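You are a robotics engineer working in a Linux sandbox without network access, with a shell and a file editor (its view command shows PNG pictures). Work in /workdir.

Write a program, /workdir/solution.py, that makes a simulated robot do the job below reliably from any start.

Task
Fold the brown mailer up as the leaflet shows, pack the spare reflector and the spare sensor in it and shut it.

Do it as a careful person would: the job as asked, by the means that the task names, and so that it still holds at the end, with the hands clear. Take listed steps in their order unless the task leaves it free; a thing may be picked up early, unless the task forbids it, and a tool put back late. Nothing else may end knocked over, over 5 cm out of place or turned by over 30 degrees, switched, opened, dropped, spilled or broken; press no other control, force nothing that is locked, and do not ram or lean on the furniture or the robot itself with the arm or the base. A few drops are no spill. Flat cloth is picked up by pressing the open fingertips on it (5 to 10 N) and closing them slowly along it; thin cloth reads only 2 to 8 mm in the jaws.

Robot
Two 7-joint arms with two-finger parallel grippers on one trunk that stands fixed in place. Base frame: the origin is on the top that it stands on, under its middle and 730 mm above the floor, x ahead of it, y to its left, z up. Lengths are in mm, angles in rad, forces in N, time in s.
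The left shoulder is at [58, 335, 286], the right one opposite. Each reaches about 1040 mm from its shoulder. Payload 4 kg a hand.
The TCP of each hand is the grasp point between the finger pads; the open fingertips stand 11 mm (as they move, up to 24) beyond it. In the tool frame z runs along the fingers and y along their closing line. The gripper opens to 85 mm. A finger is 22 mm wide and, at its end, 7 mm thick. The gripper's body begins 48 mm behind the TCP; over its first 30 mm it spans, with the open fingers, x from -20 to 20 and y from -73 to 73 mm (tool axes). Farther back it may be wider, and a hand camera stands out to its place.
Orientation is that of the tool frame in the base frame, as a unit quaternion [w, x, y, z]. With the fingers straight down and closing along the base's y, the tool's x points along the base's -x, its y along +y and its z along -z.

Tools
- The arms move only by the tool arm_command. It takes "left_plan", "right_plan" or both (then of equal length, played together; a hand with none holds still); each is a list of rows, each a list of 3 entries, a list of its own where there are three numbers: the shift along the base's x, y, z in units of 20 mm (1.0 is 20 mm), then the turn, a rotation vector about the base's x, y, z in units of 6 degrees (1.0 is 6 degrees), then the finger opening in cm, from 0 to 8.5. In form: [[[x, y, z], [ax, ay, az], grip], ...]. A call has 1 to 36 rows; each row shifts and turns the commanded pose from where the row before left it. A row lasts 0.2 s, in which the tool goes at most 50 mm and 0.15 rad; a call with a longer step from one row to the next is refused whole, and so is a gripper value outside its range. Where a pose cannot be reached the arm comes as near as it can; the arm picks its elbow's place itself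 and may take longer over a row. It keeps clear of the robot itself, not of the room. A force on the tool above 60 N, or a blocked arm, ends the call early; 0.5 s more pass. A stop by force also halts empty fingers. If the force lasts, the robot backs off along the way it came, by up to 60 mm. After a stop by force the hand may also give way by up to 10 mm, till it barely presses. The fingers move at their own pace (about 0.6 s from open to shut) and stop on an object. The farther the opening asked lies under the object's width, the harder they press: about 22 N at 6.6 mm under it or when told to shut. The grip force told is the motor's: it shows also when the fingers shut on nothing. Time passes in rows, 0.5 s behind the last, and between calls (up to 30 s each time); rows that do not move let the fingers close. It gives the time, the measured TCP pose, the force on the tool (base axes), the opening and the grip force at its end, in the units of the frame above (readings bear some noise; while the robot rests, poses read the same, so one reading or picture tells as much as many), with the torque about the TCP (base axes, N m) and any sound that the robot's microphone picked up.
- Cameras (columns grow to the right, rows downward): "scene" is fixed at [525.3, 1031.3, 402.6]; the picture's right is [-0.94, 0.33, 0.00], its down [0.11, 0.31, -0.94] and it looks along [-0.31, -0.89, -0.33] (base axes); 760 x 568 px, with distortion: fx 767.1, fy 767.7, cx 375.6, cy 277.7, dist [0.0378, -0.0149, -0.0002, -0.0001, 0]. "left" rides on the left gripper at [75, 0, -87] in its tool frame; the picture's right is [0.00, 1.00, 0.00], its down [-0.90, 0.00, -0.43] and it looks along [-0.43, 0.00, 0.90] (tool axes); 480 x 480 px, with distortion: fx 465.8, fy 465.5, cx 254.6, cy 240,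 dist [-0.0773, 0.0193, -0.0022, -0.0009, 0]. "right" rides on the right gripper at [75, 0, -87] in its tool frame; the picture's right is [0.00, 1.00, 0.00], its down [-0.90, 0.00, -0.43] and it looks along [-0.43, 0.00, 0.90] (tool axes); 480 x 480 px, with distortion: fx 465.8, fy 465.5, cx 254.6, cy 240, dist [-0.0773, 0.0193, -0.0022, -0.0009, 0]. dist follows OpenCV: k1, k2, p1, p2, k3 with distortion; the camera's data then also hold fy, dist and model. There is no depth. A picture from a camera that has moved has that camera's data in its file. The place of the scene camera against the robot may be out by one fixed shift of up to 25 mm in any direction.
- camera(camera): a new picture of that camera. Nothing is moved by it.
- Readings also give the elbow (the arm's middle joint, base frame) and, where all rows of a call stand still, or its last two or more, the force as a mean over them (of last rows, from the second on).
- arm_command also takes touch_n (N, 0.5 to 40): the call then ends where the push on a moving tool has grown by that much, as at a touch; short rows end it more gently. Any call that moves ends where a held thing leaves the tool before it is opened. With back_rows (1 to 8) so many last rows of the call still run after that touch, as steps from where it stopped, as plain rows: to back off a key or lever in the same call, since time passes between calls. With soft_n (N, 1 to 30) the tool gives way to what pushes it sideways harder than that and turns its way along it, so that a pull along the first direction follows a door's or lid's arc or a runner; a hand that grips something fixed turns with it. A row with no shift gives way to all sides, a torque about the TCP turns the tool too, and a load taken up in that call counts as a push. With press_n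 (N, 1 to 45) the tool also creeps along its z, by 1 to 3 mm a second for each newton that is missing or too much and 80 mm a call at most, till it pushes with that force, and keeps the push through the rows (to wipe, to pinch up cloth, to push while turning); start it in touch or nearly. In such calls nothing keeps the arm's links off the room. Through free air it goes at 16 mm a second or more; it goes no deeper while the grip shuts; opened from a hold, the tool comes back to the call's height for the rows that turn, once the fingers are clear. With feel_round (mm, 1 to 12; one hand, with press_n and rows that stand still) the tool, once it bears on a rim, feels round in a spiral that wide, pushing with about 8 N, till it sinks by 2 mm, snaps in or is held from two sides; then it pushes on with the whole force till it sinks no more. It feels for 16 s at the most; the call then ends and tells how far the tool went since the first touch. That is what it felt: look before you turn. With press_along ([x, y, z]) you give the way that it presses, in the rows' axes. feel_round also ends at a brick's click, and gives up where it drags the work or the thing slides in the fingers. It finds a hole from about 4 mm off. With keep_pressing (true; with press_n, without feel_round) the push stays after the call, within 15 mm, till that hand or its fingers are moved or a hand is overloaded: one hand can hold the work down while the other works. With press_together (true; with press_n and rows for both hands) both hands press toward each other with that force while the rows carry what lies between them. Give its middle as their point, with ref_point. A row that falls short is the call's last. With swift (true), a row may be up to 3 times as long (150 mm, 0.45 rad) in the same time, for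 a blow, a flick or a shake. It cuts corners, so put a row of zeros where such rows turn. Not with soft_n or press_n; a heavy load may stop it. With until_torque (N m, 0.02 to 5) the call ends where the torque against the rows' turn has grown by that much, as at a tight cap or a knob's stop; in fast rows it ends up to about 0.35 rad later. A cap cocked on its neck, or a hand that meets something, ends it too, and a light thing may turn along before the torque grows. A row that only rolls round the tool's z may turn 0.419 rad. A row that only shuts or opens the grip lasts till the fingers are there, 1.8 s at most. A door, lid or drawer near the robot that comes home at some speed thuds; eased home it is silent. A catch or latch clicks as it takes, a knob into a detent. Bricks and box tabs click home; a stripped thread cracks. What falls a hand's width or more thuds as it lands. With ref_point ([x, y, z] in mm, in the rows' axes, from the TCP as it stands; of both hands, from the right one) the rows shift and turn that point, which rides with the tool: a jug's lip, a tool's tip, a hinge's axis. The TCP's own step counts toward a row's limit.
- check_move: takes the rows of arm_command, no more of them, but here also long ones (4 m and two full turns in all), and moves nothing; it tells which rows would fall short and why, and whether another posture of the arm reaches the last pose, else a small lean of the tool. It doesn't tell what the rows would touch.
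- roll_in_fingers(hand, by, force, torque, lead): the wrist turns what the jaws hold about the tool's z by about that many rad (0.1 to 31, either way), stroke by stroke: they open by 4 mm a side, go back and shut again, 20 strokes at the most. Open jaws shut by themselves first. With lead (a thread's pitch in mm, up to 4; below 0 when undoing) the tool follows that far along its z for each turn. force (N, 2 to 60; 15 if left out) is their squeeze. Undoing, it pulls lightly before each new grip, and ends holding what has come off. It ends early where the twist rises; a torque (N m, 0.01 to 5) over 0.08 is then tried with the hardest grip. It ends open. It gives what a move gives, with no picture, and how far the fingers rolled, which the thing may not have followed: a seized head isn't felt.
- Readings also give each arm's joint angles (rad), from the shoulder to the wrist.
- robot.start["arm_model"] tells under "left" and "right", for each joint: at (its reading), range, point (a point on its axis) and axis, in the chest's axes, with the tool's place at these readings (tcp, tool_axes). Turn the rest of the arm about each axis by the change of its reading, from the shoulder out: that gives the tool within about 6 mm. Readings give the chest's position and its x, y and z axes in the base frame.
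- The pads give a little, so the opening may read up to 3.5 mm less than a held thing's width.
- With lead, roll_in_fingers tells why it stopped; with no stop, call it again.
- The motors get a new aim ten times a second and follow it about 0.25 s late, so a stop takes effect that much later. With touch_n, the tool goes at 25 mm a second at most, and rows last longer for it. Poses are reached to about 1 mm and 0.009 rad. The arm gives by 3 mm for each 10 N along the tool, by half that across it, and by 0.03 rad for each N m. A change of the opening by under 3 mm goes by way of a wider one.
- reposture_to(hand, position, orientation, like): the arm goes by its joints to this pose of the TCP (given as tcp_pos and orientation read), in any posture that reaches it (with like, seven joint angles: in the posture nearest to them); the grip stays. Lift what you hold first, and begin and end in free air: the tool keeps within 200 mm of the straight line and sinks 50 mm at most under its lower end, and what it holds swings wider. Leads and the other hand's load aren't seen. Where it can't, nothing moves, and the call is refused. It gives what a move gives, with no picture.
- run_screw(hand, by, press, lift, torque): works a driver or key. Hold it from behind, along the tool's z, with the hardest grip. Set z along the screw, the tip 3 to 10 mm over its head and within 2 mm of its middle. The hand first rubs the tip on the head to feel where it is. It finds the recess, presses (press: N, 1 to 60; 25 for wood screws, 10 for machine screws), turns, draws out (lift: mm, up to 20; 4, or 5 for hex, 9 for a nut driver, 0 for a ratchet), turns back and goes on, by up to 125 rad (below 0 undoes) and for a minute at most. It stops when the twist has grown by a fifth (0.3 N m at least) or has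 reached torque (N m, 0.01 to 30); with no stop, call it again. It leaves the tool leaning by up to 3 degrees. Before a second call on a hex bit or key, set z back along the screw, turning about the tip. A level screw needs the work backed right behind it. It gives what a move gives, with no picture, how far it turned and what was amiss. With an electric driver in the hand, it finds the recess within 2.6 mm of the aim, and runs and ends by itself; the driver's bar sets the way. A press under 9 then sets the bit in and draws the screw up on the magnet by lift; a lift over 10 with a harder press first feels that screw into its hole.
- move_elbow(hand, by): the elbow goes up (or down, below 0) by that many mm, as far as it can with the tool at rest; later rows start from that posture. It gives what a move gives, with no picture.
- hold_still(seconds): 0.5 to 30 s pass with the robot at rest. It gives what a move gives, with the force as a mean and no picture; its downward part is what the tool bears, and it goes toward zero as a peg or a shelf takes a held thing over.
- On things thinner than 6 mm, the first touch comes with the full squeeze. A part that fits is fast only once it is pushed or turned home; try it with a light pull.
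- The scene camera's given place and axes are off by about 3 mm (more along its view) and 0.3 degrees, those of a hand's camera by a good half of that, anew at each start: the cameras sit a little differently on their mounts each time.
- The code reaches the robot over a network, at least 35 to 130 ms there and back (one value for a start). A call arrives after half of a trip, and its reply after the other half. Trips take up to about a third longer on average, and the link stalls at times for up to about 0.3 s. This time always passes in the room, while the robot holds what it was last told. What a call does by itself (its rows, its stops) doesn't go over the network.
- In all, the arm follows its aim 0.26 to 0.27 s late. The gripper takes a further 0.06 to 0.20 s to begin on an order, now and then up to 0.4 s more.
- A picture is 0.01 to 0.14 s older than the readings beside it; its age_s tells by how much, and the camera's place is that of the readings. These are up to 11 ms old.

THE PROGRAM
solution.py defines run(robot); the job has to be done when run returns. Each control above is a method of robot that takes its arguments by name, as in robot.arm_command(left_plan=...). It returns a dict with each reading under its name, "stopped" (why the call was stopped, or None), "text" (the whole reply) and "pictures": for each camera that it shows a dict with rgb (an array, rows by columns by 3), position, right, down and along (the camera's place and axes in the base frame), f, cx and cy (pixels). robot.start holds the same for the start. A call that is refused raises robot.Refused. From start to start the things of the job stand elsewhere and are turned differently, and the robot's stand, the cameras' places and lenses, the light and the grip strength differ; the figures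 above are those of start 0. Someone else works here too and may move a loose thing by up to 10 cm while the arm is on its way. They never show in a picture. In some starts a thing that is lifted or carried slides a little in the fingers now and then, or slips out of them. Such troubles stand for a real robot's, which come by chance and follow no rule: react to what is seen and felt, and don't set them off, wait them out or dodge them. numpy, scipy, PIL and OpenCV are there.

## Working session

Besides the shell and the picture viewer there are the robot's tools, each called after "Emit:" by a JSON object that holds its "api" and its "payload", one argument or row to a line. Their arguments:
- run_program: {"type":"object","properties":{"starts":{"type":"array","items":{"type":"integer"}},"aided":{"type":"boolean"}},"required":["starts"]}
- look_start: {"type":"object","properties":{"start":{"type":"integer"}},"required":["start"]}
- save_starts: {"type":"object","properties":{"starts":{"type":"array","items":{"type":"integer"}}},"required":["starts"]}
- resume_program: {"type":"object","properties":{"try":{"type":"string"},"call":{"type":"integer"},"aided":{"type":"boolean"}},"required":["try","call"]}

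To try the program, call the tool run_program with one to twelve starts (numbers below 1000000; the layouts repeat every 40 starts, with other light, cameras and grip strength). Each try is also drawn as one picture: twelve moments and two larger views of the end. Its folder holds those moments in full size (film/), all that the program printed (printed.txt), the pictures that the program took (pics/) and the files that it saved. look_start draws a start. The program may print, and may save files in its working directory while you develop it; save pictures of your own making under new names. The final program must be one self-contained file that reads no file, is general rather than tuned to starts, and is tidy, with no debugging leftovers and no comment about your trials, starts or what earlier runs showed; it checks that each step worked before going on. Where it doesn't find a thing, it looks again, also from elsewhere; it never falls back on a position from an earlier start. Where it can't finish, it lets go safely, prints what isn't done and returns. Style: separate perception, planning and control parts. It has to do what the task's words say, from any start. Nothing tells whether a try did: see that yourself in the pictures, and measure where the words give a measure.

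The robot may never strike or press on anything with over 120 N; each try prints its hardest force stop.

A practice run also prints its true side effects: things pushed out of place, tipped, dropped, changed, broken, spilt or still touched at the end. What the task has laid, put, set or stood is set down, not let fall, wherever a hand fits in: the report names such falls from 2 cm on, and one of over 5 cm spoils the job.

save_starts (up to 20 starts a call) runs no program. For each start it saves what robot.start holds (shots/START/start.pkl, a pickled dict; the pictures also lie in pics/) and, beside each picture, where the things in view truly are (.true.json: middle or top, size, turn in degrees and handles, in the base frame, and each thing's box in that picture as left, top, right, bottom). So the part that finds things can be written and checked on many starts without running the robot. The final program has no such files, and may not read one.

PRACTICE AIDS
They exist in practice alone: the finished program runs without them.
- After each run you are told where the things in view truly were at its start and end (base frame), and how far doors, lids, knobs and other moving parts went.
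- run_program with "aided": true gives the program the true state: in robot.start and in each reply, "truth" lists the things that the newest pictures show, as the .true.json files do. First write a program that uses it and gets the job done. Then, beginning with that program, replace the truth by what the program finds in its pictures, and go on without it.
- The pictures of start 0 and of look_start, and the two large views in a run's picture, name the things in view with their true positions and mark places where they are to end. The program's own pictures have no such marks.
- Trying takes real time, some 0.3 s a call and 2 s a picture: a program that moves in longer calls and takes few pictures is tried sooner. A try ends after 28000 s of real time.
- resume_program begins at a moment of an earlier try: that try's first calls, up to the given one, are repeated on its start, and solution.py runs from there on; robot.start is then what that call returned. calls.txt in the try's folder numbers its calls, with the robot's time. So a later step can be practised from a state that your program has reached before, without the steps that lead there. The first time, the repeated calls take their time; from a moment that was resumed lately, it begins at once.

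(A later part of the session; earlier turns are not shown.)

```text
survey: a hand did not get to its place (stopped in row 5 (right hand): the arm was blocked; the commanded pose is now the measured one)
survey: a hand did not get to its place (stopped in row 4 (right hand): the arm was blocked (forearm on something outside); the commanded pose is now the measured one)
survey: a hand did not get to its place (stopped in row 4 (right hand): the arm was blocked; the commanded pose is now the measured one)
fold front wall: the front wall does not stay up
Done: the mailer is folded, packed and shut.

start 141: the program ran to its end; ended at 657 s after 266 calls; force stops 0; side effects: none; picture: runs/080_start141/film.png
truly, at the start (base frame, mm): brown mailer middle [280.0, -103.0, 2.0], turned 62.0 degrees; spare reflector middle [260.0, 182.0, 9.0], turned -165.0 degrees; brown mailer inside top [277.0, -101.0, 3.0], turned 62.0 degrees; spare sensor middle [208.0, -485.0, 11.0], turned -14.0 degrees; brown mailer left front ear middle [304.0, -267.0, 2.0], turned to -0.0 degrees (shut 90.0, open 0.0); brown mailer right front ear middle [429.0, -28.0, 2.0], turned to -0.0 degrees (shut 90.0, open 0.0); brown mailer right outer wall middle [345.0, 21.0, 2.0], turned to 0.0 degrees (shut 90.0, open 0.0); brown mailer front wall middle [367.0, -148.0, 2.0], turned to 0.0 degrees (shut 90.0, open 0.0); brown mailer right wall top middle [361.0, 52.0, 2.0], turned to 0.0 degrees (shut 90.0, open 0.0); brown mailer right inner wall middle [377.0, 83.0, 2.0], turned to 0.0 degrees (shut 90.0, open 0.0); brown mailer right back ear middle [257.0, 62.0, 2.0], turned to 0.0 degrees (shut 90.0, open 0.0); brown mailer back wall middle [193.0, -57.0,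 2.0], turned to -0.0 degrees (shut 90.0, open 0.0); brown mailer left inner wall middle [183.0, -288.0, 2.0], turned to 0.0 degrees (shut 90.0, open 0.0); brown mailer left wall top middle [199.0, -257.0, 2.0], turned to 0.0 degrees (shut 90.0, open 0.0); brown mailer left outer wall middle [215.0, -227.0, 2.0], turned to 0.0 degrees (shut 90.0, open 0.0); brown mailer right lid wing middle [163.0, 95.0, 2.0], turned to 0.0 degrees (shut 90.0, open 0.0)
truly, at the end (base frame, mm): brown mailer middle [285.0, 0.0, 2.0], turned 90.0 degrees; brown mailer right wall top middle [285.0, 106.0, 64.0], turned to 92.2 degrees (shut 90.0, open 0.0); brown mailer left wall top middle [286.0, -105.0, 64.0], turned to 91.5 degrees (shut 90.0, open 0.0); brown mailer right front ear middle [323.0, 106.0, 33.0], turned to 89.6 degrees (shut 90.0, open 0.0); brown mailer left front ear middle [324.0, -104.0, 33.0], turned to 89.6 degrees (shut 90.0, open 0.0); brown mailer right outer wall middle [285.0, 109.0, 33.0], turned to 89.5 degrees (shut 90.0, open 0.0); brown mailer right lid wing middle [281.0, 98.0, 39.0], turned to 89.0 degrees (shut 90.0, open 0.0); brown mailer left outer wall middle [286.0, -108.0, 33.0], turned to 89.5 degrees (shut 90.0, open 0.0); brown mailer left lid wing middle [282.0, -97.0, 39.0], turned to 89.0 degrees (shut 90.0, open 0.0); brown mailer right inner wall middle [285.0, 102.0, 33.0], turned to 87.2 degrees (shut 90.0, open 0.0); brown mailer left inner wall middle [286.0, -101.0, 33.0], turned to 87.9 degrees (shut 90.0, open 0.0); brown mailer lid middle [280.0, 0.0, 62.0], turned to 95.0 degrees (shut 90.0, open 0.0); brown mailer front wall middle [353.0, 1.0, 33.0], turned to 86.9 degrees (shut 90.0, open 0.0); brown mailer tuck flap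 middle [347.0, 1.0, 32.0], turned to 84.1 degrees (shut 90.0, open 0.0); brown mailer back wall middle [217.0, 0.0, 33.0], turned to 87.0 degrees (shut 90.0, open 0.0)
truly, parts that move: brown mailer left front ear turns from 90 (shut) to 0 (open) degrees: -0 at the start, -78.9 to 166.3 on the way, 89.6 at the end; brown mailer right front ear turns from 90 (shut) to 0 (open) degrees: -0 at the start, -78.9 to 170.8 on the way, 89.6 at the end; brown mailer right outer wall turns from 90 (shut) to 0 (open) degrees: 0 at the start, -0.1 to 90.4 on the way, 89.5 at the end; brown mailer front wall turns from 90 (shut) to 0 (open) degrees: 0 at the start, 0 to 161.8 on the way, 86.9 at the end; brown mailer right wall top turns from 90 (shut) to 0 (open) degrees: 0 at the start, 0 to 98.2 on the way, 92.2 at the end; brown mailer right inner wall turns from 90 (shut) to 0 (open) degrees: 0 at the start, 0 to 109 on the way, 87.2 at the end; brown mailer right back ear turns from 90 (shut) to 0 (open) degrees: 0 at the start, 0 to 172 on the way, 89.6 at the end; brown mailer back wall turns from 90 (shut) to 0 (open) degrees: -0 at the start, -0 to 89.1 on the way, 87 at the end
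Done: the mailer is folded, packed and shut.

start 142: the program ran to its end; ended at 720 s after 285 calls; force stops 0; side effects: none; picture: runs/080_start142/film.png
truly, at the start (base frame, mm): brown mailer middle [184.0, -117.0, 2.0], turned 103.0 degrees; spare reflector middle [245.0, 187.0, 9.0], turned 39.0 degrees; spare sensor middle [-7.0, -519.0, 11.0], turned 66.0 degrees; brown mailer front wall middle [279.0, -96.0, 2.0], turned to 0.0 degrees (shut 90.0, open 0.0); brown mailer left front ear middle [308.0, -227.0, 2.0], turned to -0.0 degrees (shut 90.0, open 0.0); brown mailer left inner wall middle [231.0, -321.0, 2.0], turned to 0.0 degrees (shut 90.0, open 0.0); brown mailer right front ear middle [248.0, 36.0, 2.0], turned to -0.0 degrees (shut 90.0, open 0.0); brown mailer left wall top middle [223.0, -288.0, 2.0], turned to 0.0 degrees (shut 90.0, open 0.0); brown mailer left outer wall middle [215.0, -254.0, 2.0], turned to 0.0 degrees (shut 90.0, open 0.0); brown mailer right outer wall middle [153.0, 19.0, 2.0], turned to 0.0 degrees (shut 90.0, open 0.0); brown mailer right wall top middle [145.0, 53.0, 2.0], turned to 0.0 degrees (shut 90.0, open 0.0); brown mailer left back ear middle [120.0, -270.0, 2.0], turned to 0.0 degrees (shut 90.0, open 0.0)
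truly, at the end (base frame, mm): brown mailer middle [283.0, 0.0, 2.0], turned 90.0 degrees; brown mailer right wall top middle [283.0, 105.0, 64.0], turned to 91.8 degrees (shut 90.0, open 0.0); brown mailer left wall top middle [284.0, -105.0, 65.0], turned to 90.5 degrees (shut 90.0, open 0.0); brown mailer right front ear middle [321.0, 105.0, 33.0], turned to 89.6 degrees (shut 90.0, open 0.0); brown mailer left front ear middle [321.0, -105.0, 33.0], turned to 89.6 degrees (shut 90.0, open 0.0); brown mailer right outer wall middle [283.0, 108.0, 33.0], turned to 89.6 degrees (shut 90.0, open 0.0); brown mailer right lid wing middle [280.0, 97.0, 39.0], turned to 89.0 degrees (shut 90.0, open 0.0); brown mailer left outer wall middle [284.0, -109.0, 33.0], turned to 89.5 degrees (shut 90.0, open 0.0); brown mailer right inner wall middle [283.0, 101.0, 33.0], turned to 87.6 degrees (shut 90.0, open 0.0); brown mailer left lid wing middle [280.0, -98.0, 39.0], turned to 89.0 degrees (shut 90.0, open 0.0); brown mailer left inner wall middle [284.0, -102.0, 33.0], turned to 88.9 degrees (shut 90.0, open 0.0); brown mailer lid middle [279.0, 0.0, 62.0], turned to 94.5 degrees (shut 90.0, open 0.0); brown mailer front wall middle [351.0, 0.0, 33.0], turned to 88.2 degrees (shut 90.0, open 0.0); brown mailer tuck flap middle [345.0, 0.0, 32.0], turned to 84.7 degrees (shut 90.0, open 0.0); brown mailer back wall middle [216.0, 0.0, 33.0], turned to 87.6 degrees (shut 90.0, open 0.0)
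truly, parts that move: brown mailer front wall turns from 90 (shut) to 0 (open) degrees: 0 at the start, 0 to 162 on the way, 88.2 at the end; brown mailer left front ear turns from 90 (shut) to 0 (open) degrees: -0 at the start, -78.8 to 168.6 on the way, 89.6 at the end; brown mailer left inner wall turns from 90 (shut) to 0 (open) degrees: 0 at the start, 0 to 110 on the way, 88.9 at the end; brown mailer right front ear turns from 90 (shut) to 0 (open) degrees: -0 at the start, -78.8 to 167.3 on the way, 89.6 at the end; brown mailer left wall top turns from 90 (shut) to 0 (open) degrees: 0 at the start, 0 to 93.3 on the way, 90.5 at the end; brown mailer left outer wall turns from 90 (shut) to 0 (open) degrees: 0 at the start, -0.1 to 90.4 on the way, 89.5 at the end; brown mailer right outer wall turns from 90 (shut) to 0 (open) degrees: 0 at the start, -0.1 to 90.4 on the way, 89.6 at the end; brown mailer right wall top turns from 90 (shut) to 0 (open) degrees: 0 at the start, 0 to 94.1 on the way, 91.8 at the end
fold front wall: the front wall does not stay up
Done: the mailer is folded, packed and shut.

start 143: the program ran to its end; ended at 762 s after 300 calls; force stops 1, the hardest at 60 N; side effects: none; picture: runs/080_start143/film.png
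truly, at the start (base frame, mm): brown mailer middle [198.0, 89.0, 2.0], turned 58.0 degrees; spare reflector middle [164.0, 402.0, 9.0], turned 45.0 degrees; brown mailer inside top [195.0, 91.0, 3.0], turned 58.0 degrees; spare sensor middle [44.0, -241.0, 11.0], turned 2.0 degrees; rusty roller middle [185.0, 884.0, 28.0], turned 90.0 degrees; brown mailer front wall middle [281.0, 37.0, 2.0], turned to 0.0 degrees (shut 90.0, open 0.0); rusty roller middle [185.0, 956.0, 28.0], turned 90.0 degrees; roller cradle middle [185.0, 920.0, 10.0], turned 90.0 degrees; brown mailer right front ear middle [352.0, 152.0, 2.0], turned to -0.0 degrees (shut 90.0, open 0.0); brown mailer left front ear middle [209.0, -77.0, 2.0], turned to -0.0 degrees (shut 90.0, open 0.0); brown mailer right outer wall middle [273.0, 207.0, 2.0], turned to 0.0 degrees (shut 90.0, open 0.0); brown mailer right wall top middle [291.0, 237.0, 2.0], turned to 0.0 degrees (shut 90.0, open 0.0); brown mailer right inner wall middle [309.0, 266.0, 2.0], turned to 0.0 degrees (shut 90.0, open 0.0); brown mailer left outer wall middle [124.0, -30.0, 2.0], turned to 0.0 degrees (shut 90.0, open 0.0); brown mailer back wall middle [115.0, 141.0, 2.0], turned to -0.0 degrees (shut 90.0, open 0.0); brown mailer left wall top middle [106.0, -60.0, 2.0], turned to 0.0 degrees (shut 90.0, open 0.0)
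truly, at the end (base frame, mm): brown mailer middle [276.0, 0.0, 2.0], turned 91.0 degrees; brown mailer left wall top middle [277.0, -105.0, 64.0], turned to 91.4 degrees (shut 90.0, open 0.0); brown mailer right wall top middle [275.0, 105.0, 64.0], turned to 92.1 degrees (shut 90.0, open 0.0); brown mailer left front ear middle [315.0, -105.0, 33.0], turned to 89.6 degrees (shut 90.0, open 0.0); brown mailer right front ear middle [314.0, 105.0, 33.0], turned to 89.6 degrees (shut 90.0, open 0.0); brown mailer left outer wall middle [277.0, -109.0, 33.0], turned to 89.5 degrees (shut 90.0, open 0.0); brown mailer right outer wall middle [275.0, 108.0, 33.0], turned to 89.5 degrees (shut 90.0, open 0.0); brown mailer left lid wing middle [273.0, -98.0, 39.0], turned to 89.0 degrees (shut 90.0, open 0.0); brown mailer right lid wing middle [272.0, 97.0, 39.0], turned to 89.0 degrees (shut 90.0, open 0.0); brown mailer left inner wall middle [277.0, -102.0, 33.0], turned to 88.0 degrees (shut 90.0, open 0.0); brown mailer right inner wall middle [275.0, 101.0, 33.0], turned to 87.3 degrees (shut 90.0, open 0.0); brown mailer lid middle [272.0, 0.0, 62.0], turned to 94.9 degrees (shut 90.0, open 0.0); brown mailer front wall middle [344.0, 0.0, 33.0], turned to 87.0 degrees (shut 90.0, open 0.0); brown mailer tuck flap middle [338.0, 0.0, 32.0], turned to 84.2 degrees (shut 90.0, open 0.0); brown mailer back wall middle [208.0, -1.0, 33.0], turned to 87.1 degrees (shut 90.0, open 0.0)
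truly, parts that move: brown mailer front wall turns from 90 (shut) to 0 (open) degrees: 0 at the start, 0 to 161.7 on the way, 87 at the end; brown mailer right front ear turns from 90 (shut) to 0 (open) degrees: -0 at the start, -78.8 to 171.7 on the way, 89.6 at the end; brown mailer left front ear turns from 90 (shut) to 0 (open) degrees: -0 at the start, -78.8 to 166.1 on the way, 89.6 at the end; brown mailer right outer wall turns from 90 (shut) to 0 (open) degrees: 0 at the start, -0.1 to 90.4 on the way, 89.5 at the end; brown mailer right wall top turns from 90 (shut) to 0 (open) degrees: 0 at the start, -0.1 to 95.1 on the way, 92.1 at the end; brown mailer right inner wall turns from 90 (shut) to 0 (open) degrees: 0 at the start, 0 to 110.3 on the way, 87.3 at the end; brown mailer left outer wall turns from 90 (shut) to 0 (open) degrees: 0 at the start, -0.1 to 90.4 on the way, 89.5 at the end; brown mailer back wall turns from 90 (shut) to 0 (open) degrees: -0 at the start, -0 to 87.1 on the way, 87.1 at the end
fold front wall: the left hand was stopped (stopped in row 11 (right hand): the force on the tool passed its limit at 60 N (the readings are from after the stop); the commanded pose is now the measured one)
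fold front wall: the blank has not come to the work place
Done: the mailer is folded, packed and shut.

start 144: the program ran to its end; ended at 648 s after 264 calls; force stops 0; side effects: none; picture: runs/080_start144/film.png
truly, at the start (base frame, mm): brown mailer middle [214.0, -132.0, 2.0], turned 75.0 degrees; spare reflector middle [268.0, 199.0, 9.0], turned 180.0 degrees; brown mailer inside top [210.0, -131.0, 3.0], turned 75.0 degrees; spare sensor middle [243.0, -549.0, 11.0], turned 109.0 degrees; brown mailer right front ear middle [343.0, -27.0, 2.0], turned to -0.0 degrees (shut 90.0, open 0.0); brown mailer front wall middle [309.0, -158.0, 2.0], turned to 0.0 degrees (shut 90.0, open 0.0); brown mailer right inner wall middle [269.0, 70.0, 2.0], turned to 0.0 degrees (shut 90.0, open 0.0); brown mailer right wall top middle [260.0, 37.0, 2.0], turned to 0.0 degrees (shut 90.0, open 0.0); brown mailer right outer wall middle [251.0, 3.0, 2.0], turned to 0.0 degrees (shut 90.0, open 0.0)
truly, at the end (base frame, mm): brown mailer middle [282.0, 2.0, 2.0], turned 91.0 degrees; brown mailer right wall top middle [281.0, 108.0, 64.0], turned to 92.2 degrees (shut 90.0, open 0.0); brown mailer left wall top middle [283.0, -103.0, 64.0], turned to 91.6 degrees (shut 90.0, open 0.0); brown mailer right front ear middle [319.0, 108.0, 33.0], turned to 89.6 degrees (shut 90.0, open 0.0); brown mailer left front ear middle [321.0, -102.0, 33.0], turned to 89.6 degrees (shut 90.0, open 0.0); brown mailer right outer wall middle [281.0, 111.0, 33.0], turned to 89.5 degrees (shut 90.0, open 0.0); brown mailer left outer wall middle [283.0, -106.0, 33.0], turned to 89.5 degrees (shut 90.0, open 0.0); brown mailer right lid wing middle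 [277.0, 100.0, 39.0], turned to 89.0 degrees (shut 90.0, open 0.0); brown mailer left lid wing middle [279.0, -95.0, 39.0], turned to 89.0 degrees (shut 90.0, open 0.0); brown mailer right inner wall middle [281.0, 104.0, 33.0], turned to 87.1 degrees (shut 90.0, open 0.0); brown mailer left inner wall middle [283.0, -99.0, 33.0], turned to 87.8 degrees (shut 90.0, open 0.0); brown mailer lid middle [278.0, 2.0, 62.0], turned to 94.6 degrees (shut 90.0, open 0.0); brown mailer front wall middle [350.0, 3.0, 33.0], turned to 86.8 degrees (shut 90.0, open 0.0); brown mailer tuck flap middle [344.0, 3.0, 32.0], turned to 84.5 degrees (shut 90.0, open 0.0); brown mailer back wall middle [214.0, 2.0, 33.0], turned to 87.4 degrees (shut 90.0, open 0.0)
truly, parts that move: brown mailer right front ear turns from 90 (shut) to 0 (open) degrees: -0 at the start, -78.8 to 170.4 on the way, 89.6 at the end; brown mailer front wall turns from 90 (shut) to 0 (open) degrees: 0 at the start, 0 to 161.9 on the way, 86.8 at the end; brown mailer right inner wall turns from 90 (shut) to 0 (open) degrees: 0 at the start, 0 to 110.4 on the way, 87.1 at the end; brown mailer right wall top turns from 90 (shut) to 0 (open) degrees: 0 at the start, 0 to 95.1 on the way, 92.2 at the end; brown mailer right outer wall turns from 90 (shut) to 0 (open) degrees: 0 at the start, -0.1 to 90.4 on the way, 89.5 at the end; brown mailer left inner wall turns from 90 (shut) to 0 (open) degrees: 0 at the start, 0 to 102.8 on the way, 87.8 at the end; brown mailer left front ear turns from 90 (shut) to 0 (open) degrees: -0 at the start, -78.8 to 166.3 on the way, 89.6 at the end; brown mailer left wall top turns from 90 (shut) to 0 (open) degrees: 0 at the start, 0 to 93.4 on the way, 91.6 at the end
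Done: the mailer is folded, packed and shut.

start 145: the program ran to its end; ended at 737 s after 342 calls; force stops 1, the hardest at 60 N; side effects: none; picture: runs/080_start145/film.png
truly, at the start (base frame, mm): brown mailer middle [233.0, -36.0, 2.0], turned 79.0 degrees; spare reflector middle [166.0, 251.0, 9.0], turned 72.0 degrees; brown mailer inside top [229.0, -35.0, 3.0], turned 79.0 degrees; spare sensor middle [233.0, -366.0, 11.0], turned 72.0 degrees; brown mailer right front ear middle [355.0, 77.0, 2.0], turned to -0.0 degrees (shut 90.0, open 0.0); brown mailer left front ear middle [302.0, -187.0, 2.0], turned to -0.0 degrees (shut 90.0, open 0.0); brown mailer right wall top middle [268.0, 135.0, 2.0], turned to 0.0 degrees (shut 90.0, open 0.0); brown mailer front wall middle [329.0, -55.0, 2.0], turned to 0.0 degrees (shut 90.0, open 0.0); brown mailer right outer wall middle [261.0, 101.0, 2.0], turned to 0.0 degrees (shut 90.0, open 0.0); brown mailer right inner wall middle [275.0, 169.0, 2.0], turned to 0.0 degrees (shut 90.0, open 0.0); brown mailer left wall top middle [199.0, -208.0, 2.0], turned to 0.0 degrees (shut 90.0, open 0.0); brown mailer left inner wall middle [192.0, -241.0, 2.0], turned to 0.0 degrees (shut 90.0, open 0.0); brown mailer left outer wall middle [206.0, -173.0, 2.0], turned to 0.0 degrees (shut 90.0, open 0.0); brown mailer right back ear middle [165.0, 115.0, 2.0], turned to 0.0 degrees (shut 90.0, open 0.0)
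truly, at the end (base frame, mm): brown mailer middle [276.0, 3.0, 2.0], turned 91.0 degrees; brown mailer right wall top middle [274.0, 108.0, 64.0], turned to 91.8 degrees (shut 90.0, open 0.0); brown mailer left wall top middle [278.0, -103.0, 65.0], turned to 90.6 degrees (shut 90.0, open 0.0); brown mailer right front ear middle [314.0, 109.0, 34.0], turned to 89.5 degrees (shut 90.0, open 0.0); brown mailer left front ear middle [317.0, -102.0, 34.0], turned to 89.5 degrees (shut 90.0, open 0.0); brown mailer right outer wall middle [274.0, 111.0, 33.0], turned to 89.5 degrees (shut 90.0, open 0.0); brown mailer left outer wall middle [278.0, -106.0, 33.0], turned to 89.5 degrees (shut 90.0, open 0.0); brown mailer right lid wing middle [269.0, 100.0, 38.0], turned to 89.0 degrees (shut 90.0, open 0.0); brown mailer left lid wing middle [272.0, -95.0, 38.0], turned to 89.0 degrees (shut 90.0, open 0.0); brown mailer right inner wall middle [274.0, 104.0, 33.0], turned to 87.5 degrees (shut 90.0, open 0.0); brown mailer left inner wall middle [278.0, -99.0, 33.0], turned to 88.7 degrees (shut 90.0, open 0.0); brown mailer lid middle [270.0, 3.0, 62.0], turned to 96.5 degrees (shut 90.0, open 0.0); brown mailer front wall middle [345.0, 4.0, 33.0], turned to 85.0 degrees (shut 90.0, open 0.0); brown mailer tuck flap middle [337.0, 4.0, 32.0], turned to 82.3 degrees (shut 90.0, open 0.0); brown mailer back wall middle [207.0, 2.0, 33.0], turned to 85.5 degrees (shut 90.0, open 0.0)
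truly, parts that move: brown mailer right front ear turns from 90 (shut) to 0 (open) degrees: -0 at the start, -78.8 to 165 on the way, 89.5 at the end; brown mailer left front ear turns from 90 (shut) to 0 (open) degrees: -0 at the start, -78.8 to 165.3 on the way, 89.5 at the end; brown mailer right wall top turns from 90 (shut) to 0 (open) degrees: 0 at the start, 0 to 94.1 on the way, 91.8 at the end; brown mailer front wall turns from 90 (shut) to 0 (open) degrees: 0 at the start, 0 to 161.8 on the way, 85 at the end; brown mailer right outer wall turns from 90 (shut) to 0 (open) degrees: 0 at the start, -0.1 to 90.4 on the way, 89.5 at the end; brown mailer right inner wall turns from 90 (shut) to 0 (open) degrees: 0 at the start, 0 to 109.7 on the way, 87.5 at the end; brown mailer left wall top turns from 90 (shut) to 0 (open) degrees: 0 at the start, -0.1 to 93.8 on the way, 90.6 at the end; brown mailer left inner wall turns from 90 (shut) to 0 (open) degrees: 0 at the start, -0.1 to 111 on the way, 88.7 at the end
clear away: no hand can take the reflector
fold front wall: the left hand was stopped (stopped in row 10 (right hand): the force on the tool passed its limit at 60 N (the readings are from after the stop); the commanded pose is now the measured one)
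Done: the mailer is folded, packed and shut.

start 146: the program ran to its end; ended at 690 s after 268 calls; force stops 0; side effects: none; picture: runs/080_start146/film.png
truly, at the start (base frame, mm): brown mailer middle [212.0, -104.0, 2.0], turned 65.0 degrees; spare reflector middle [192.0, 256.0, 9.0], turned -45.0 degrees; brown mailer inside top [208.0, -102.0, 3.0], turned 65.0 degrees; spare sensor middle [255.0, -574.0, 11.0], turned 165.0 degrees; brown mailer right front ear middle [356.0, -21.0, 2.0], turned to -0.0 degrees (shut 90.0, open 0.0); brown mailer front wall middle [301.0, -144.0, 2.0], turned to 0.0 degrees (shut 90.0, open 0.0); brown mailer right outer wall middle [270.0, 23.0, 2.0], turned to 0.0 degrees (shut 90.0, open 0.0); brown mailer right wall top middle [285.0, 55.0, 2.0], turned to 0.0 degrees (shut 90.0, open 0.0); brown mailer right inner wall middle [299.0, 86.0, 2.0], turned to 0.0 degrees (shut 90.0, open 0.0); brown mailer right back ear middle [180.0, 59.0, 2.0], turned to 0.0 degrees (shut 90.0, open 0.0); brown mailer back wall middle [123.0, -63.0, 2.0], turned to -0.0 degrees (shut 90.0, open 0.0); brown mailer left front ear middle [244.0, -267.0, 2.0], turned to -0.0 degrees (shut 90.0, open 0.0); lid middle [280.0, -860.0, 22.0], turned -90.0 degrees; dustpan middle [420.0, -950.0, 399.0], turned -90.0 degrees; brown mailer left outer wall middle [154.0, -231.0, 2.0], turned to 0.0 degrees (shut 90.0, open 0.0); brown mailer left wall top middle [139.0, -263.0, 2.0], turned to 0.0 degrees (shut 90.0, open 0.0)
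truly, at the end (base frame, mm): brown mailer middle [283.0, -2.0, 2.0], turned 90.0 degrees; brown mailer left wall top middle [283.0, -107.0, 65.0], turned to 90.9 degrees (shut 90.0, open 0.0); brown mailer right wall top middle [283.0, 104.0, 64.0], turned to 92.1 degrees (shut 90.0, open 0.0); brown mailer left front ear middle [321.0, -107.0, 33.0], turned to 89.6 degrees (shut 90.0, open 0.0); brown mailer right front ear middle [321.0, 104.0, 33.0], turned to 89.6 degrees (shut 90.0, open 0.0); brown mailer left outer wall middle [283.0, -110.0, 33.0], turned to 89.5 degrees (shut 90.0, open 0.0); brown mailer right outer wall middle [283.0, 107.0, 33.0], turned to 89.5 degrees (shut 90.0, open 0.0); brown mailer left lid wing middle [278.0, -99.0, 39.0], turned to 89.0 degrees (shut 90.0, open 0.0); brown mailer right lid wing middle [278.0, 96.0, 39.0], turned to 89.0 degrees (shut 90.0, open 0.0); brown mailer left inner wall middle [283.0, -103.0, 33.0], turned to 88.4 degrees (shut 90.0, open 0.0); brown mailer right inner wall middle [283.0, 100.0, 33.0], turned to 87.3 degrees (shut 90.0, open 0.0); brown mailer lid middle [278.0, -2.0, 62.0], turned to 95.3 degrees (shut 90.0, open 0.0); brown mailer front wall middle [351.0, -2.0, 33.0], turned to 87.1 degrees (shut 90.0, open 0.0); brown mailer tuck flap middle [344.0, -2.0, 32.0], turned to 83.8 degrees (shut 90.0, open 0.0); brown mailer back wall middle [214.0, -2.0, 33.0], turned to 86.7 degrees (shut 90.0, open 0.0)
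truly, parts that move: brown mailer right front ear turns from 90 (shut) to 0 (open) degrees: -0 at the start, -78.9 to 171 on the way, 89.6 at the end; brown mailer front wall turns from 90 (shut) to 0 (open) degrees: 0 at the start, 0 to 161.9 on the way, 87.1 at the end; brown mailer right outer wall turns from 90 (shut) to 0 (open) degrees: 0 at the start, -0.1 to 90.4 on the way, 89.5 at the end; brown mailer right wall top turns from 90 (shut) to 0 (open) degrees: 0 at the start, 0 to 96.1 on the way, 92.1 at the end; brown mailer right inner wall turns from 90 (shut) to 0 (open) degrees: 0 at the start, 0 to 102.6 on the way, 87.3 at the end; brown mailer right back ear turns from 90 (shut) to 0 (open) degrees: 0 at the start, 0 to 172 on the way, 89.6 at the end; brown mailer back wall turns from 90 (shut) to 0 (open) degrees: -0 at the start, -0 to 87.8 on the way, 86.7 at the end; brown mailer left front ear turns from 90 (shut) to 0 (open) degrees: -0 at the start, -78.9 to 166.9 on the way, 89.6 at the end
Done: the mailer is folded, packed and shut.

start 147: the program ran to its end; ended at 728 s after 294 calls; force stops 0; side effects: none; picture: runs/080_start147/film.png
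truly, at the start (base frame, mm): brown mailer middle [229.0, -114.0, 2.0], turned 54.0 degrees; spare reflector middle [276.0, 234.0, 9.0], turned 114.0 degrees; brown mailer inside top [225.0, -112.0, 3.0], turned 54.0 degrees; spare sensor middle [235.0, -492.0, 11.0], turned -118.0 degrees; brown mailer right front ear middle [387.0, -63.0, 2.0], turned to -0.0 degrees (shut 90.0, open 0.0); brown mailer right outer wall middle [312.0, -2.0, 2.0], turned to 0.0 degrees (shut 90.0, open 0.0); brown mailer right wall top middle [332.0, 26.0, 2.0], turned to 0.0 degrees (shut 90.0, open 0.0); brown mailer right inner wall middle [353.0, 54.0, 2.0], turned to 0.0 degrees (shut 90.0, open 0.0); brown mailer front wall middle [307.0, -172.0, 2.0], turned to 0.0 degrees (shut 90.0, open 0.0); brown mailer right back ear middle [231.0, 52.0, 2.0], turned to 0.0 degrees (shut 90.0, open 0.0); brown mailer back wall middle [150.0, -56.0, 2.0], turned to -0.0 degrees (shut 90.0, open 0.0); brown mailer left front ear middle [226.0, -280.0, 2.0], turned to -0.0 degrees (shut 90.0, open 0.0); brown mailer right lid wing middle [142.0, 99.0, 2.0], turned to 0.0 degrees (shut 90.0, open 0.0); brown mailer left outer wall middle [145.0, -227.0, 2.0], turned to 0.0 degrees (shut 90.0, open 0.0); brown mailer lid middle [72.0, 1.0, 2.0], turned to -0.0 degrees (shut 90.0, open 0.0); lid middle [280.0, -860.0, 22.0], turned -90.0 degrees
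truly, at the end (base frame, mm): brown mailer middle [283.0, -4.0, 2.0], turned 90.0 degrees; brown mailer right wall top middle [283.0, 101.0, 64.0], turned to 92.4 degrees (shut 90.0, open 0.0); brown mailer left wall top middle [283.0, -109.0, 64.0], turned to 91.4 degrees (shut 90.0, open 0.0); brown mailer right front ear middle [321.0, 101.0, 33.0], turned to 89.6 degrees (shut 90.0, open 0.0); brown mailer left front ear middle [322.0, -109.0, 33.0], turned to 89.6 degrees (shut 90.0, open 0.0); brown mailer right outer wall middle [283.0, 105.0, 33.0], turned to 89.5 degrees (shut 90.0, open 0.0); brown mailer right lid wing middle [279.0, 94.0, 39.0], turned to 89.0 degrees (shut 90.0, open 0.0); brown mailer left outer wall middle [283.0, -112.0, 33.0], turned to 89.5 degrees (shut 90.0, open 0.0); brown mailer left lid wing middle [280.0, -101.0, 39.0], turned to 89.0 degrees (shut 90.0, open 0.0); brown mailer right inner wall middle [283.0, 98.0, 33.0], turned to 87.0 degrees (shut 90.0, open 0.0); brown mailer left inner wall middle [283.0, -105.0, 33.0], turned to 87.9 degrees (shut 90.0, open 0.0); brown mailer lid middle [278.0, -4.0, 62.0], turned to 94.7 degrees (shut 90.0, open 0.0); brown mailer front wall middle [351.0, -4.0, 33.0], turned to 86.9 degrees (shut 90.0, open 0.0); brown mailer tuck flap middle [345.0, -4.0, 32.0], turned to 84.4 degrees (shut 90.0, open 0.0); brown mailer back wall middle [215.0, -4.0, 33.0], turned to 87.3 degrees (shut 90.0, open 0.0)
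truly, parts that move: brown mailer right front ear turns from 90 (shut) to 0 (open) degrees: -0 at the start, -78.8 to 172 on the way, 89.6 at the end; brown mailer right outer wall turns from 90 (shut) to 0 (open) degrees: 0 at the start, -0.1 to 90.4 on the way, 89.5 at the end; brown mailer right wall top turns from 90 (shut) to 0 (open) degrees: 0 at the start, 0 to 98.7 on the way, 92.4 at the end; brown mailer right inner wall turns from 90 (shut) to 0 (open) degrees: 0 at the start, 0 to 109.3 on the way, 87 at the end; brown mailer front wall turns from 90 (shut) to 0 (open) degrees: 0 at the start, 0 to 161.7 on the way, 86.9 at the end; brown mailer right back ear turns from 90 (shut) to 0 (open) degrees: 0 at the start, 0 to 172 on the way, 89.6 at the end; brown mailer back wall turns from 90 (shut) to 0 (open) degrees: -0 at the start, -0 to 87.3 on the way, 87.3 at the end; brown mailer left front ear turns from 90 (shut) to 0 (open) degrees: -0 at the start, -78.8 to 166.4 on the way, 89.6 at the end
clear away: the fingers touched something above the reflector
pack: the reflector slipped out of the fingers
Done: the mailer is folded, packed and shut.

start 156: the program ran to its end; ended at 771 s after 302 calls; force stops 2, the hardest at 60 N; side effects: none; picture: runs/080_start156/film.png
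truly, at the start (base frame, mm): brown mailer middle [190.0, -77.0, 2.0], turned 55.0 degrees; spare reflector middle [262.0, 237.0, 9.0], turned 94.0 degrees; brown mailer inside top [187.0, -75.0, 3.0], turned 55.0 degrees; spare sensor middle [291.0, -421.0, 11.0], turned -122.0 degrees; brown mailer right front ear middle [346.0, -22.0, 2.0], turned to -0.0 degrees (shut 90.0, open 0.0); brown mailer right inner wall middle [309.0, 95.0, 2.0], turned to 0.0 degrees (shut 90.0, open 0.0); brown mailer right wall top middle [290.0, 66.0, 2.0], turned to 0.0 degrees (shut 90.0, open 0.0); brown mailer left front ear middle [193.0, -243.0, 2.0], turned to -0.0 degrees (shut 90.0, open 0.0); brown mailer right outer wall middle [270.0, 38.0, 2.0], turned to 0.0 degrees (shut 90.0, open 0.0); brown mailer front wall middle [270.0, -133.0, 2.0], turned to 0.0 degrees (shut 90.0, open 0.0)
truly, at the end (base frame, mm): brown mailer middle [287.0, 1.0, 2.0], turned 89.0 degrees; brown mailer right wall top middle [288.0, 106.0, 64.0], turned to 92.4 degrees (shut 90.0, open 0.0); brown mailer left wall top middle [286.0, -104.0, 64.0], turned to 92.0 degrees (shut 90.0, open 0.0); brown mailer right front ear middle [327.0, 106.0, 33.0], turned to 89.6 degrees (shut 90.0, open 0.0); brown mailer left front ear middle [324.0, -104.0, 33.0], turned to 89.6 degrees (shut 90.0, open 0.0); brown mailer right outer wall middle [288.0, 110.0, 33.0], turned to 89.5 degrees (shut 90.0, open 0.0); brown mailer left outer wall middle [286.0, -107.0, 33.0], turned to 89.5 degrees (shut 90.0, open 0.0); brown mailer right lid wing middle [284.0, 99.0, 39.0], turned to 89.0 degrees (shut 90.0, open 0.0); brown mailer left lid wing middle [282.0, -96.0, 39.0], turned to 89.0 degrees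 (shut 90.0, open 0.0); brown mailer right inner wall middle [288.0, 103.0, 33.0], turned to 87.0 degrees (shut 90.0, open 0.0); brown mailer left inner wall middle [286.0, -100.0, 33.0], turned to 87.3 degrees (shut 90.0, open 0.0); brown mailer lid middle [283.0, 1.0, 62.0], turned to 94.7 degrees (shut 90.0, open 0.0); brown mailer front wall middle [355.0, 0.0, 33.0], turned to 86.8 degrees (shut 90.0, open 0.0); brown mailer tuck flap middle [349.0, 1.0, 32.0], turned to 84.5 degrees (shut 90.0, open 0.0); brown mailer back wall middle [219.0, 2.0, 33.0], turned to 87.4 degrees (shut 90.0, open 0.0)
truly, parts that move: brown mailer right front ear turns from 90 (shut) to 0 (open) degrees: -0 at the start, -78.8 to 170.1 on the way, 89.6 at the end; brown mailer right inner wall turns from 90 (shut) to 0 (open) degrees: 0 at the start, 0 to 102 on the way, 87 at the end; brown mailer right wall top turns from 90 (shut) to 0 (open) degrees: 0 at the start, 0 to 96.4 on the way, 92.4 at the end; brown mailer left front ear turns from 90 (shut) to 0 (open) degrees: -0 at the start, -78.8 to 166.8 on the way, 89.6 at the end; brown mailer right outer wall turns from 90 (shut) to 0 (open) degrees: 0 at the start, -0.1 to 90.4 on the way, 89.5 at the end; brown mailer front wall turns from 90 (shut) to 0 (open) degrees: 0 at the start, 0 to 161.8 on the way, 86.8 at the end; brown mailer left outer wall turns from 90 (shut) to 0 (open) degrees: 0 at the start, -0.1 to 90.4 on the way, 89.5 at the end; brown mailer left wall top turns from 90 (shut) to 0 (open) degrees: 0 at the start, 0 to 93.8 on the way, 92 at the end
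fold front wall: a hand did not get to its place (stopped in row 16 (right hand): the force on the tool passed its limit at 60 N (the readings are from after the stop); the commanded pose is now the measured one)
fold front wall: a hand did not get to its place (stopped in row 16 (left hand): the arm was blocked; the commanded pose is now the measured one)
fold front wall: a hand did not get to its place (stopped in row 16 (right hand): the force on the tool passed its limit at 60 N (the readings are from after the stop); the commanded pose is now the measured one)
Done: the mailer is folded, packed and shut.

start 157: the program ran to its end; ended at 630 s after 260 calls; force stops 0; side effects: none; picture: runs/080_start157/film.png
truly, at the start (base frame, mm): brown mailer middle [225.0, -83.0, 2.0], turned 67.0 degrees; spare reflector middle [260.0, 292.0, 9.0], turned 49.0 degrees; brown mailer inside top [222.0, -81.0, 3.0], turned 67.0 degrees; spare sensor middle [186.0, -427.0, 11.0], turned 166.0 degrees; brown mailer right front ear middle [367.0, 3.0, 2.0], turned to -0.0 degrees (shut 90.0, open 0.0); brown mailer right inner wall middle [308.0, 109.0, 2.0], turned to 0.0 degrees (shut 90.0, open 0.0); brown mailer right wall top middle [294.0, 78.0, 2.0], turned to 0.0 degrees (shut 90.0, open 0.0); brown mailer right outer wall middle [280.0, 46.0, 2.0], turned to 0.0 degrees (shut 90.0, open 0.0); brown mailer front wall middle [315.0, -121.0, 2.0], turned to 0.0 degrees (shut 90.0, open 0.0); brown mailer right back ear middle [189.0, 79.0, 2.0], turned to 0.0 degrees (shut 90.0, open 0.0); lid middle [280.0, -860.0, 22.0], turned -90.0 degrees; leaflet middle [-130.0, -453.0, 133.0], turned 99.0 degrees; brown mailer back wall middle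 [135.0, -44.0, 2.0], turned to -0.0 degrees (shut 90.0, open 0.0); brown mailer left front ear middle [261.0, -245.0, 2.0], turned to -0.0 degrees (shut 90.0, open 0.0); dustpan middle [420.0, -950.0, 399.0], turned -90.0 degrees; brown mailer right lid wing middle [92.0, 105.0, 2.0], turned to 0.0 degrees (shut 90.0, open 0.0)
truly, at the end (base frame, mm): brown mailer middle [281.0, -3.0, 2.0], turned 89.0 degrees; brown mailer left wall top middle [280.0, -108.0, 64.0], turned to 92.3 degrees (shut 90.0, open 0.0); brown mailer right wall top middle [282.0, 102.0, 64.0], turned to 91.9 degrees (shut 90.0, open 0.0); brown mailer left front ear middle [318.0, -108.0, 34.0], turned to 89.5 degrees (shut 90.0, open 0.0); brown mailer right front ear middle [321.0, 102.0, 34.0], turned to 89.5 degrees (shut 90.0, open 0.0); brown mailer left outer wall middle [280.0, -111.0, 33.0], turned to 89.5 degrees (shut 90.0, open 0.0); brown mailer right outer wall middle [282.0, 106.0, 33.0], turned to 89.5 degrees (shut 90.0, open 0.0); brown mailer left lid wing middle [275.0, -100.0, 39.0], turned to 89.0 degrees (shut 90.0, open 0.0); brown mailer right lid wing middle [277.0, 95.0, 39.0], turned to 89.0 degrees (shut 90.0, open 0.0); brown mailer left inner wall middle [280.0, -104.0, 33.0], turned to 87.1 degrees (shut 90.0, open 0.0); brown mailer right inner wall middle [282.0, 98.0, 33.0], turned to 87.4 degrees (shut 90.0, open 0.0); brown mailer lid middle [275.0, -3.0, 62.0], turned to 95.4 degrees (shut 90.0, open 0.0); brown mailer front wall middle [349.0, -4.0, 33.0], turned to 86.0 degrees (shut 90.0, open 0.0); brown mailer tuck flap middle [342.0, -4.0, 32.0], turned to 83.6 degrees (shut 90.0, open 0.0); brown mailer back wall middle [212.0, -2.0, 33.0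], turned to 86.6 degrees (shut 90.0, open 0.0)
truly, parts that move: brown mailer right front ear turns from 90 (shut) to 0 (open) degrees: -0 at the start, -78.9 to 170.7 on the way, 89.5 at the end; brown mailer right inner wall turns from 90 (shut) to 0 (open) degrees: 0 at the start, 0 to 109 on the way, 87.4 at the end; brown mailer right wall top turns from 90 (shut) to 0 (open) degrees: 0 at the start, 0 to 98.4 on the way, 91.9 at the end; brown mailer right outer wall turns from 90 (shut) to 0 (open) degrees: 0 at the start, -0.1 to 90.4 on the way, 89.5 at the end; brown mailer front wall turns from 90 (shut) to 0 (open) degrees: 0 at the start, 0 to 161.8 on the way, 86 at the end; brown mailer right back ear turns from 90 (shut) to 0 (open) degrees: 0 at the start, 0 to 172 on the way, 89.6 at the end; brown mailer back wall turns from 90 (shut) to 0 (open) degrees: -0 at the start, -0 to 86.7 on the way, 86.6 at the end; brown mailer left front ear turns from 90 (shut) to 0 (open) degrees: -0 at the start, -78.9 to 166.5 on the way, 89.5 at the end
Done: the mailer is folded, packed and shut.
```

```bash
cd /workdir && cp -r src keep/src_080 && c(){ sed 's/(the readings are.*//; s/; the commanded pose.*//' | cut -c1-210; }; echo 130; head -16 runs/080_start130/log.txt | c; for n in 143 145 156; do echo $n; awk '/STEP 4/{f=1} /STEP 5/{f=0} f' runs/080_start$n/log.txt | c | head -48; done
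```

```text
130
STEP 0 finding the mailer and the spare parts call=0 clock=0
#1 draw_in:1205 r 78,-756,462 e7,-197,-11 g85 EL-69,-514,641 sw136 | x=227 y=-67 yaw=85 stopped in row 3 (right hand): the arm was blocked (forearm on something outside)
#2 go_home:1190 r 78,-756,462 g85 EL-71,-511,642 sw138 | 
REPOSTURE right [  79.5 -761.1  457.8] sw142 stopped (right hand): the arm was blocked (forearm on something outside)
#4 views_from:1332 l 375,-5,403 e75,-245,3 g85 r 78,-758,454 e-222,-518,54 g85 EL-79,-518,639 sw147 | stopped in row 5 (right hand): the arm was blocked
FAILED survey a hand did not get to its place (stopped in row 5 (right hand): the arm was blocked
ELBOW left sw18
ELBOW right sw53
#7 draw_in:1205 r 70,-753,448 e0,-194,-16 g85 EL11,-457,682 sw51 | stopped in row 2 (right hand): the arm was blocked (forearm on something outside)
#8 go_home:1190 r 70,-754,448 g85 EL11,-457,682 sw51 | 
REPOSTURE right [  59.2 -755.6  447.2] sw51 stopped (right hand): the arm was blocked (forearm on something outside)
#10 views_from:1332 l 372,15,403 e72,-225,3 g85 r 57,-747,442 e-243,-507,42 g85 EL5,-443,687 sw55 | stopped in row 4 (right hand): the arm was blocked (forearm on something outside)
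FAILED survey a hand did not get to its place (stopped in row 4 (right hand): the arm was blocked (forearm on something outside)
ELBOW left sw18
ELBOW right sw55
#13 draw_in:1205 r 53,-721,439 e-6,-161,-13 g85 EL4,-429,691 sw55 | stopped in row 3 (right hand): the arm was blocked (forearm on something outside)
143
STEP 4 the front wall call=36 clock=79
#37 go_home:1190 l 350,321,331 g85 | 
REPOSTURE left [359.7 249.8 330.4] sw10 None
#39 go_home:1190 r 241,-321,332 g52 sw-74 | 
REPOSTURE right [ 359.8 -250.   330.7] sw10 None
#41 fetch_blank:1571 l 359,252,182 e0,3,2 g85 sw-45 r 360,-250,180 g52 | 
check left right every row is in reach
handle 1 40 (0, 0, 0) -90 (40, 45, 3.0) (180, 0)
#43 fetch_blank:1583 l 349,170,250 g85 sw-60 r 183,145,163 g85 | 
#44 pin:1282 r 182,147,21 g85 | 
#45 pin:1283 r 181,147,13 e0,2,10 F-1,-6,22 g86 | 
#46 pin:1287 r 182,148,13 e0,2,19 F-3,-9,37 g86 | 
SEEN#47 pin_and_check:1537 mis=0.004 197.7,88.3,57.9 
#48 fetch_blank:1587 l 344,44,30 g0 sw-61 | 
#49 fetch_blank:1588 l 336,50,24 e18,-10,-28 g0 sw-58 | x=196 y=91 stopped in row 11 (right hand): the force on the tool passed its limit at 60 N 
FAILED fold_front_wall the left hand was stopped (stopped in row 11 (right hand): the force on the tool passed its limit at 60 N 
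#50 hands_off:1310 l 336,50,199 g0 sw-55 | 
#51 hands_off:1310 r 181,149,199 g85 sw-89 | 
#52 attempt:1319 l 374,144,389 g85 EL244,373,664 sw131 r 224,-95,390 g85 EL101,-390,701 sw71 | 
SEEN#54 attempt:1319 mis=0.003 195.7,91.5,58.2 F=5 rfe=-6 lfe=-0
#55 go_home:1190 l 374,144,390 g85 EL242,374,662 sw131 | 
REPOSTURE left [359.7 249.6 330.3] sw5 None
#57 go_home:1190 r 224,-95,390 g85 EL101,-390,701 sw71 | 
REPOSTURE right [ 359.8 -249.9  329.8] sw6 None
#59 fetch_blank:1571 l 359,249,179 g85 r 360,-250,181 g85 sw-64 | 
check left right every row is in reach
handle 1 40 (0, 0, 0) -90 (40, 45, 3.0) (180, 0)
#61 fetch_blank:1583 l 347,174,250 g85 r 178,150,164 g85 | 
#62 pin:1282 r 179,150,23 g85 | 
#63 pin:1283 r 179,150,13 e0,0,10 F-2,-5,20 g86 | 
#64 pin:1287 r 179,151,13 e1,2,21 F-3,-11,40 g86 | 
SEEN#65 pin_and_check:1537 mis=0.004 195.8,91.6,58.2 
#66 fetch_blank:1587 l 342,51,30 e0,3,0 g0 | 
#67 fetch_blank:1588 l 326,58,54 e10,-6,3 F14,-6,4 g0 | x=194 y=95 F=30 
#68 fetch_blank:1589 l 293,78,69 e3,-3,0 F3,-3,1 g0 | F=77 
#69 ease_back:1527 l 337,49,28 g0 | F=36 
#70 fetch_blank:1591 l 347,175,251 g85 | 
SEEN#71 fetch_blank:1591 mis=0.004 193.7,94.8,58.3 F=40
#72 fetch_blank:1594 l 309,70,80 g60 | 
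#73 fetch_blank:1595 l 290,82,60 g3 | F=69 
#74 fetch_blank:1598 r 179,151,38 e-61,271,-62 F1,3,6 g85 | x=192 stopped in row 3 (right hand): the held thing left the tool
#75 fetch_blank:1598 r 238,-123,98 e-2,-3,-2 g85 | 
#76 carry:1543 l 368,40,59 F0,0,3 g3 | x=279 y=0 yaw=90 
#77 pin:1282 r 226,-19,22 e-2,-4,-2 g85 | 
#78 pin:1283 r 228,-15,14 e0,0,10 F-2,-4,28 g86 | 
#79 fold_front_wall:1610 l 391,42,94 g60 | F=36 
#80 fold_front_wall:1611 l 365,151,250 g85 sw-57 | 
SEEN#81 fold_front_wall:1611 mis=0.004 278.8,-0.8,89.9 F=24 OFF F:24/36
145
STEP 4 the front wall call=82 clock=95
#83 go_home:1190 l 312,319,332 e-3,-1,2 g61 | 
REPOSTURE left [360.2 249.4 330. ] sw6 None
#85 go_home:1190 r 349,-321,330 g85 | 
REPOSTURE right [ 360.4 -249.8  330.2] sw9 None
#87 fetch_blank:1571 l 361,250,180 g61 sw-54 r 359,-250,180 g85 sw-52 | 
check left right every row is in reach
handle 1 40 (0, 0, 0) -90 (40, 45, 3.0) (180, 0)
#89 fetch_blank:1583 l 346,95,251 g85 sw-71 r 197,11,164 g85 | 
#90 pin:1282 r 198,11,21 g85 | 
#91 pin:1283 r 198,11,13 e1,-1,10 F2,-6,28 g86 | 
#92 pin:1287 r 198,12,13 e1,-1,15 F0,-7,37 g86 | 
SEEN#93 pin_and_check:1537 mis=0.003 232.9,-35.6,78.7 
#94 fetch_blank:1587 l 384,-25,26 e-2,0,-3 g0 sw-76 | 
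#95 fetch_blank:1588 l 378,-23,23 e22,-4,-29 g0 sw-66 | x=231 stopped in row 10 (right hand): the force on the tool passed its limit at 60 N 
FAILED fold_front_wall the left hand was stopped (stopped in row 10 (right hand): the force on the tool passed its limit at 60 N 
#96 hands_off:1310 l 378,-23,201 g0 sw-63 | 
#97 hands_off:1310 r 199,12,200 g85 | 
#98 attempt:1319 l 377,78,392 g85 r 322,-197,390 g85 | 
SEEN#100 attempt:1319 mis=0.014 229.8,-34.4,78.9 F=2 rfe=-3 lfe=9 OFF lfe:9/0
#101 go_home:1190 l 377,78,392 g85 | 
REPOSTURE left [359.9 250.2 330. ] sw7 None
#103 go_home:1190 r 322,-197,390 g85 | 
REPOSTURE right [ 360.4 -250.3  329.9] sw6 None
#105 fetch_blank:1571 l 361,251,179 g85 r 360,-251,180 g85 | 
check left right every row is in reach
handle 1 40 (0, 0, 0) -90 (40, 45, 3.0) (180, 0)
#107 fetch_blank:1583 l 342,96,249 g85 sw-59 r 192,14,163 g85 | 
#108 pin:1282 r 192,13,21 g85 | 
#109 pin:1283 r 193,14,13 e-1,1,10 F-2,-5,25 g86 | 
#110 pin:1287 r 193,15,13 e-1,1,17 F-4,-8,42 g86 | 
SEEN#111 pin_and_check:1537 mis=0.002 230.4,-34.2,79.0  OFF lfe:9/0
#112 fetch_blank:1587 l 385,-21,29 g0 sw-73 | 
#113 fetch_blank:1588 l 364,-20,57 e12,-2,6 F16,-2,4 g0 sw-67 | y=-34 F=35 
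#114 fetch_blank:1589 l 324,-13,70 F3,-1,-1 g0 sw-60 | F=82 
#115 ease_back:1527 l 377,-22,27 g0 sw-65 | F=39 
#116 fetch_blank:1591 l 341,96,252 g85 sw-48 | 
SEEN#117 fetch_blank:1591 mis=0.002 229.9,-33.5,79.1 F=42 OFF lfe:9/0
#118 fetch_blank:1594 l 345,-15,80 g60 | 
#119 fetch_blank:1595 l 325,-11,60 F2,-2,1 g3 | F=70 
#120 fetch_blank:1598 r 240,-120,99 g85 sw46 | 
#121 carry:1543 l 368,41,60 g3 | x=279 y=-1 yaw=91 
#122 pin:1282 r 229,-14,25 g85 | 
#123 pin:1283 r 229,-15,15 e1,0,10 F2,-3,25 g86 | 
#124 fold_front_wall:1610 l 390,41,96 g60 | F=39 
#125 fold_front_wall:1611 l 364,150,250 g85 sw-57 | 
SEEN#126 fold_front_wall:1611 mis=0.004 279.0,0.5,90.6 F=39 OFF lfe:9/0
#127 fold_front_wall:1614 l 424,38,33 e0,0,-3 g0 | 
156
STEP 4 the front wall call=30 clock=81
#31 go_home:1190 l 282,319,331 g61 | 
REPOSTURE left [359.8 249.7 330.3] sw5 None
#33 go_home:1190 r 349,-321,331 g86 | 
REPOSTURE right [ 360.1 -250.   330. ] sw7 None
#35 fetch_blank:1571 l 359,250,180 g61 r 360,-249,180 g86 sw-51 | 
check left right every row is in reach
handle 1 40 (0, 0, 0) -90 (40, 45, 3.0) (180, 0)
#37 fetch_blank:1583 l 327,16,258 e-19,19,8 g85 r 249,-115,176 e72,-96,12 g86 | stopped in row 16 (right hand): the force on the tool passed its limit at 60 N 
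FAILED fold_front_wall a hand did not get to its place (stopped in row 16 (right hand): the force on the tool passed its limit at 60 N 
#38 hands_off:1310 r 249,-115,200 g86 | 
#39 attempt:1319 l 370,-31,390 g85 r 209,-261,390 g86 EL-33,-419,688 sw69 | 
SEEN#41 attempt:1319 mis=0.023 190.4,-77.6,55.3 F=2 rfe=-0 lfe=-6
#42 go_home:1190 l 370,-31,390 g85 | 
REPOSTURE left [360.  250.1 329.5] sw5 None
#44 go_home:1190 r 209,-261,390 g86 EL-34,-415,687 sw65 | 
REPOSTURE right [ 359.8 -250.2  329.7] sw7 None
#46 fetch_blank:1571 l 359,250,180 g85 sw-53 r 360,-251,180 g86 sw-56 | 
check left right every row is in reach
handle 1 40 (0, 0, 0) -90 (40, 45, 3.0) (180, 0)
#48 fetch_blank:1583 l 307,23,264 e-39,26,14 g85 sw-58 r 250,-114,178 e74,-95,14 g86 | stopped in row 16 (left hand): the arm was blocked
FAILED fold_front_wall a hand did not get to its place (stopped in row 16 (left hand): the arm was blocked
ELBOW left sw-26
ELBOW right sw-15
#51 hands_off:1310 r 252,-119,193 e1,-5,-7 F0,-4,-13 g86 | 
#52 attempt:1319 l 369,-30,390 g85 r 213,-263,388 e3,-2,-2 g86 EL-42,-409,685 sw64 | 
SEEN#54 attempt:1319 mis=0.022 190.3,-77.5,55.3 F=1 rfe=-6 lfe=6
#55 go_home:1190 l 369,-30,390 g85 | 
REPOSTURE left [359.8 250.1 330.1] sw8 None
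#57 go_home:1190 r 212,-264,388 g86 EL-44,-409,689 sw63 | 
REPOSTURE right [ 360.6 -250.1  330.6] sw5 None
#59 fetch_blank:1571 l 360,250,181 g85 sw-54 r 359,-250,179 g86 sw-56 | 
check left right every row is in reach
handle 1 40 (0, 0, 0) -90 (40, 45, 3.0) (180, 0)
#61 fetch_blank:1583 l 318,19,262 e-28,21,12 g85 sw-57 r 251,-116,176 e75,-97,12 g86 | stopped in row 16 (right hand): the force on the tool passed its limit at 60 N 
FAILED fold_front_wall a hand did not get to its place (stopped in row 16 (right hand): the force on the tool passed its limit at 60 N 
#62 hands_off:1310 r 250,-119,196 e-1,-3,-4 F-1,-2,-8 g86 | 
#63 attempt:1319 l 370,-29,391 g85 sw-46 r 209,-261,389 g86 EL-32,-411,690 sw62 | 
SEEN#65 attempt:1319 mis=0.023 190.4,-78.0,55.3 F=2 rfe=-3 lfe=-0
#66 go_home:1190 l 370,-29,391 g85 sw-46 | 
REPOSTURE left [360.  250.2 330.5] sw5 None
#68 go_home:1190 r 209,-261,389 g86 EL-32,-411,690 sw62 | 
REPOSTURE right [ 360.2 -250.6  330.5] sw4 None
#70 fetch_blank:1571 l 360,251,179 g85 r 360,-250,179 g86 | 
check left right every row is in reach
handle 1 40 (0, 0, 0) -90 (40, 45, 3.0) (180, 0)
#72 fetch_blank:1583 l 346,-3,250 g85 sw-50 r 175,-18,163 g86 | 
#73 pin:1282 r 176,-18,21 g86 | 
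```

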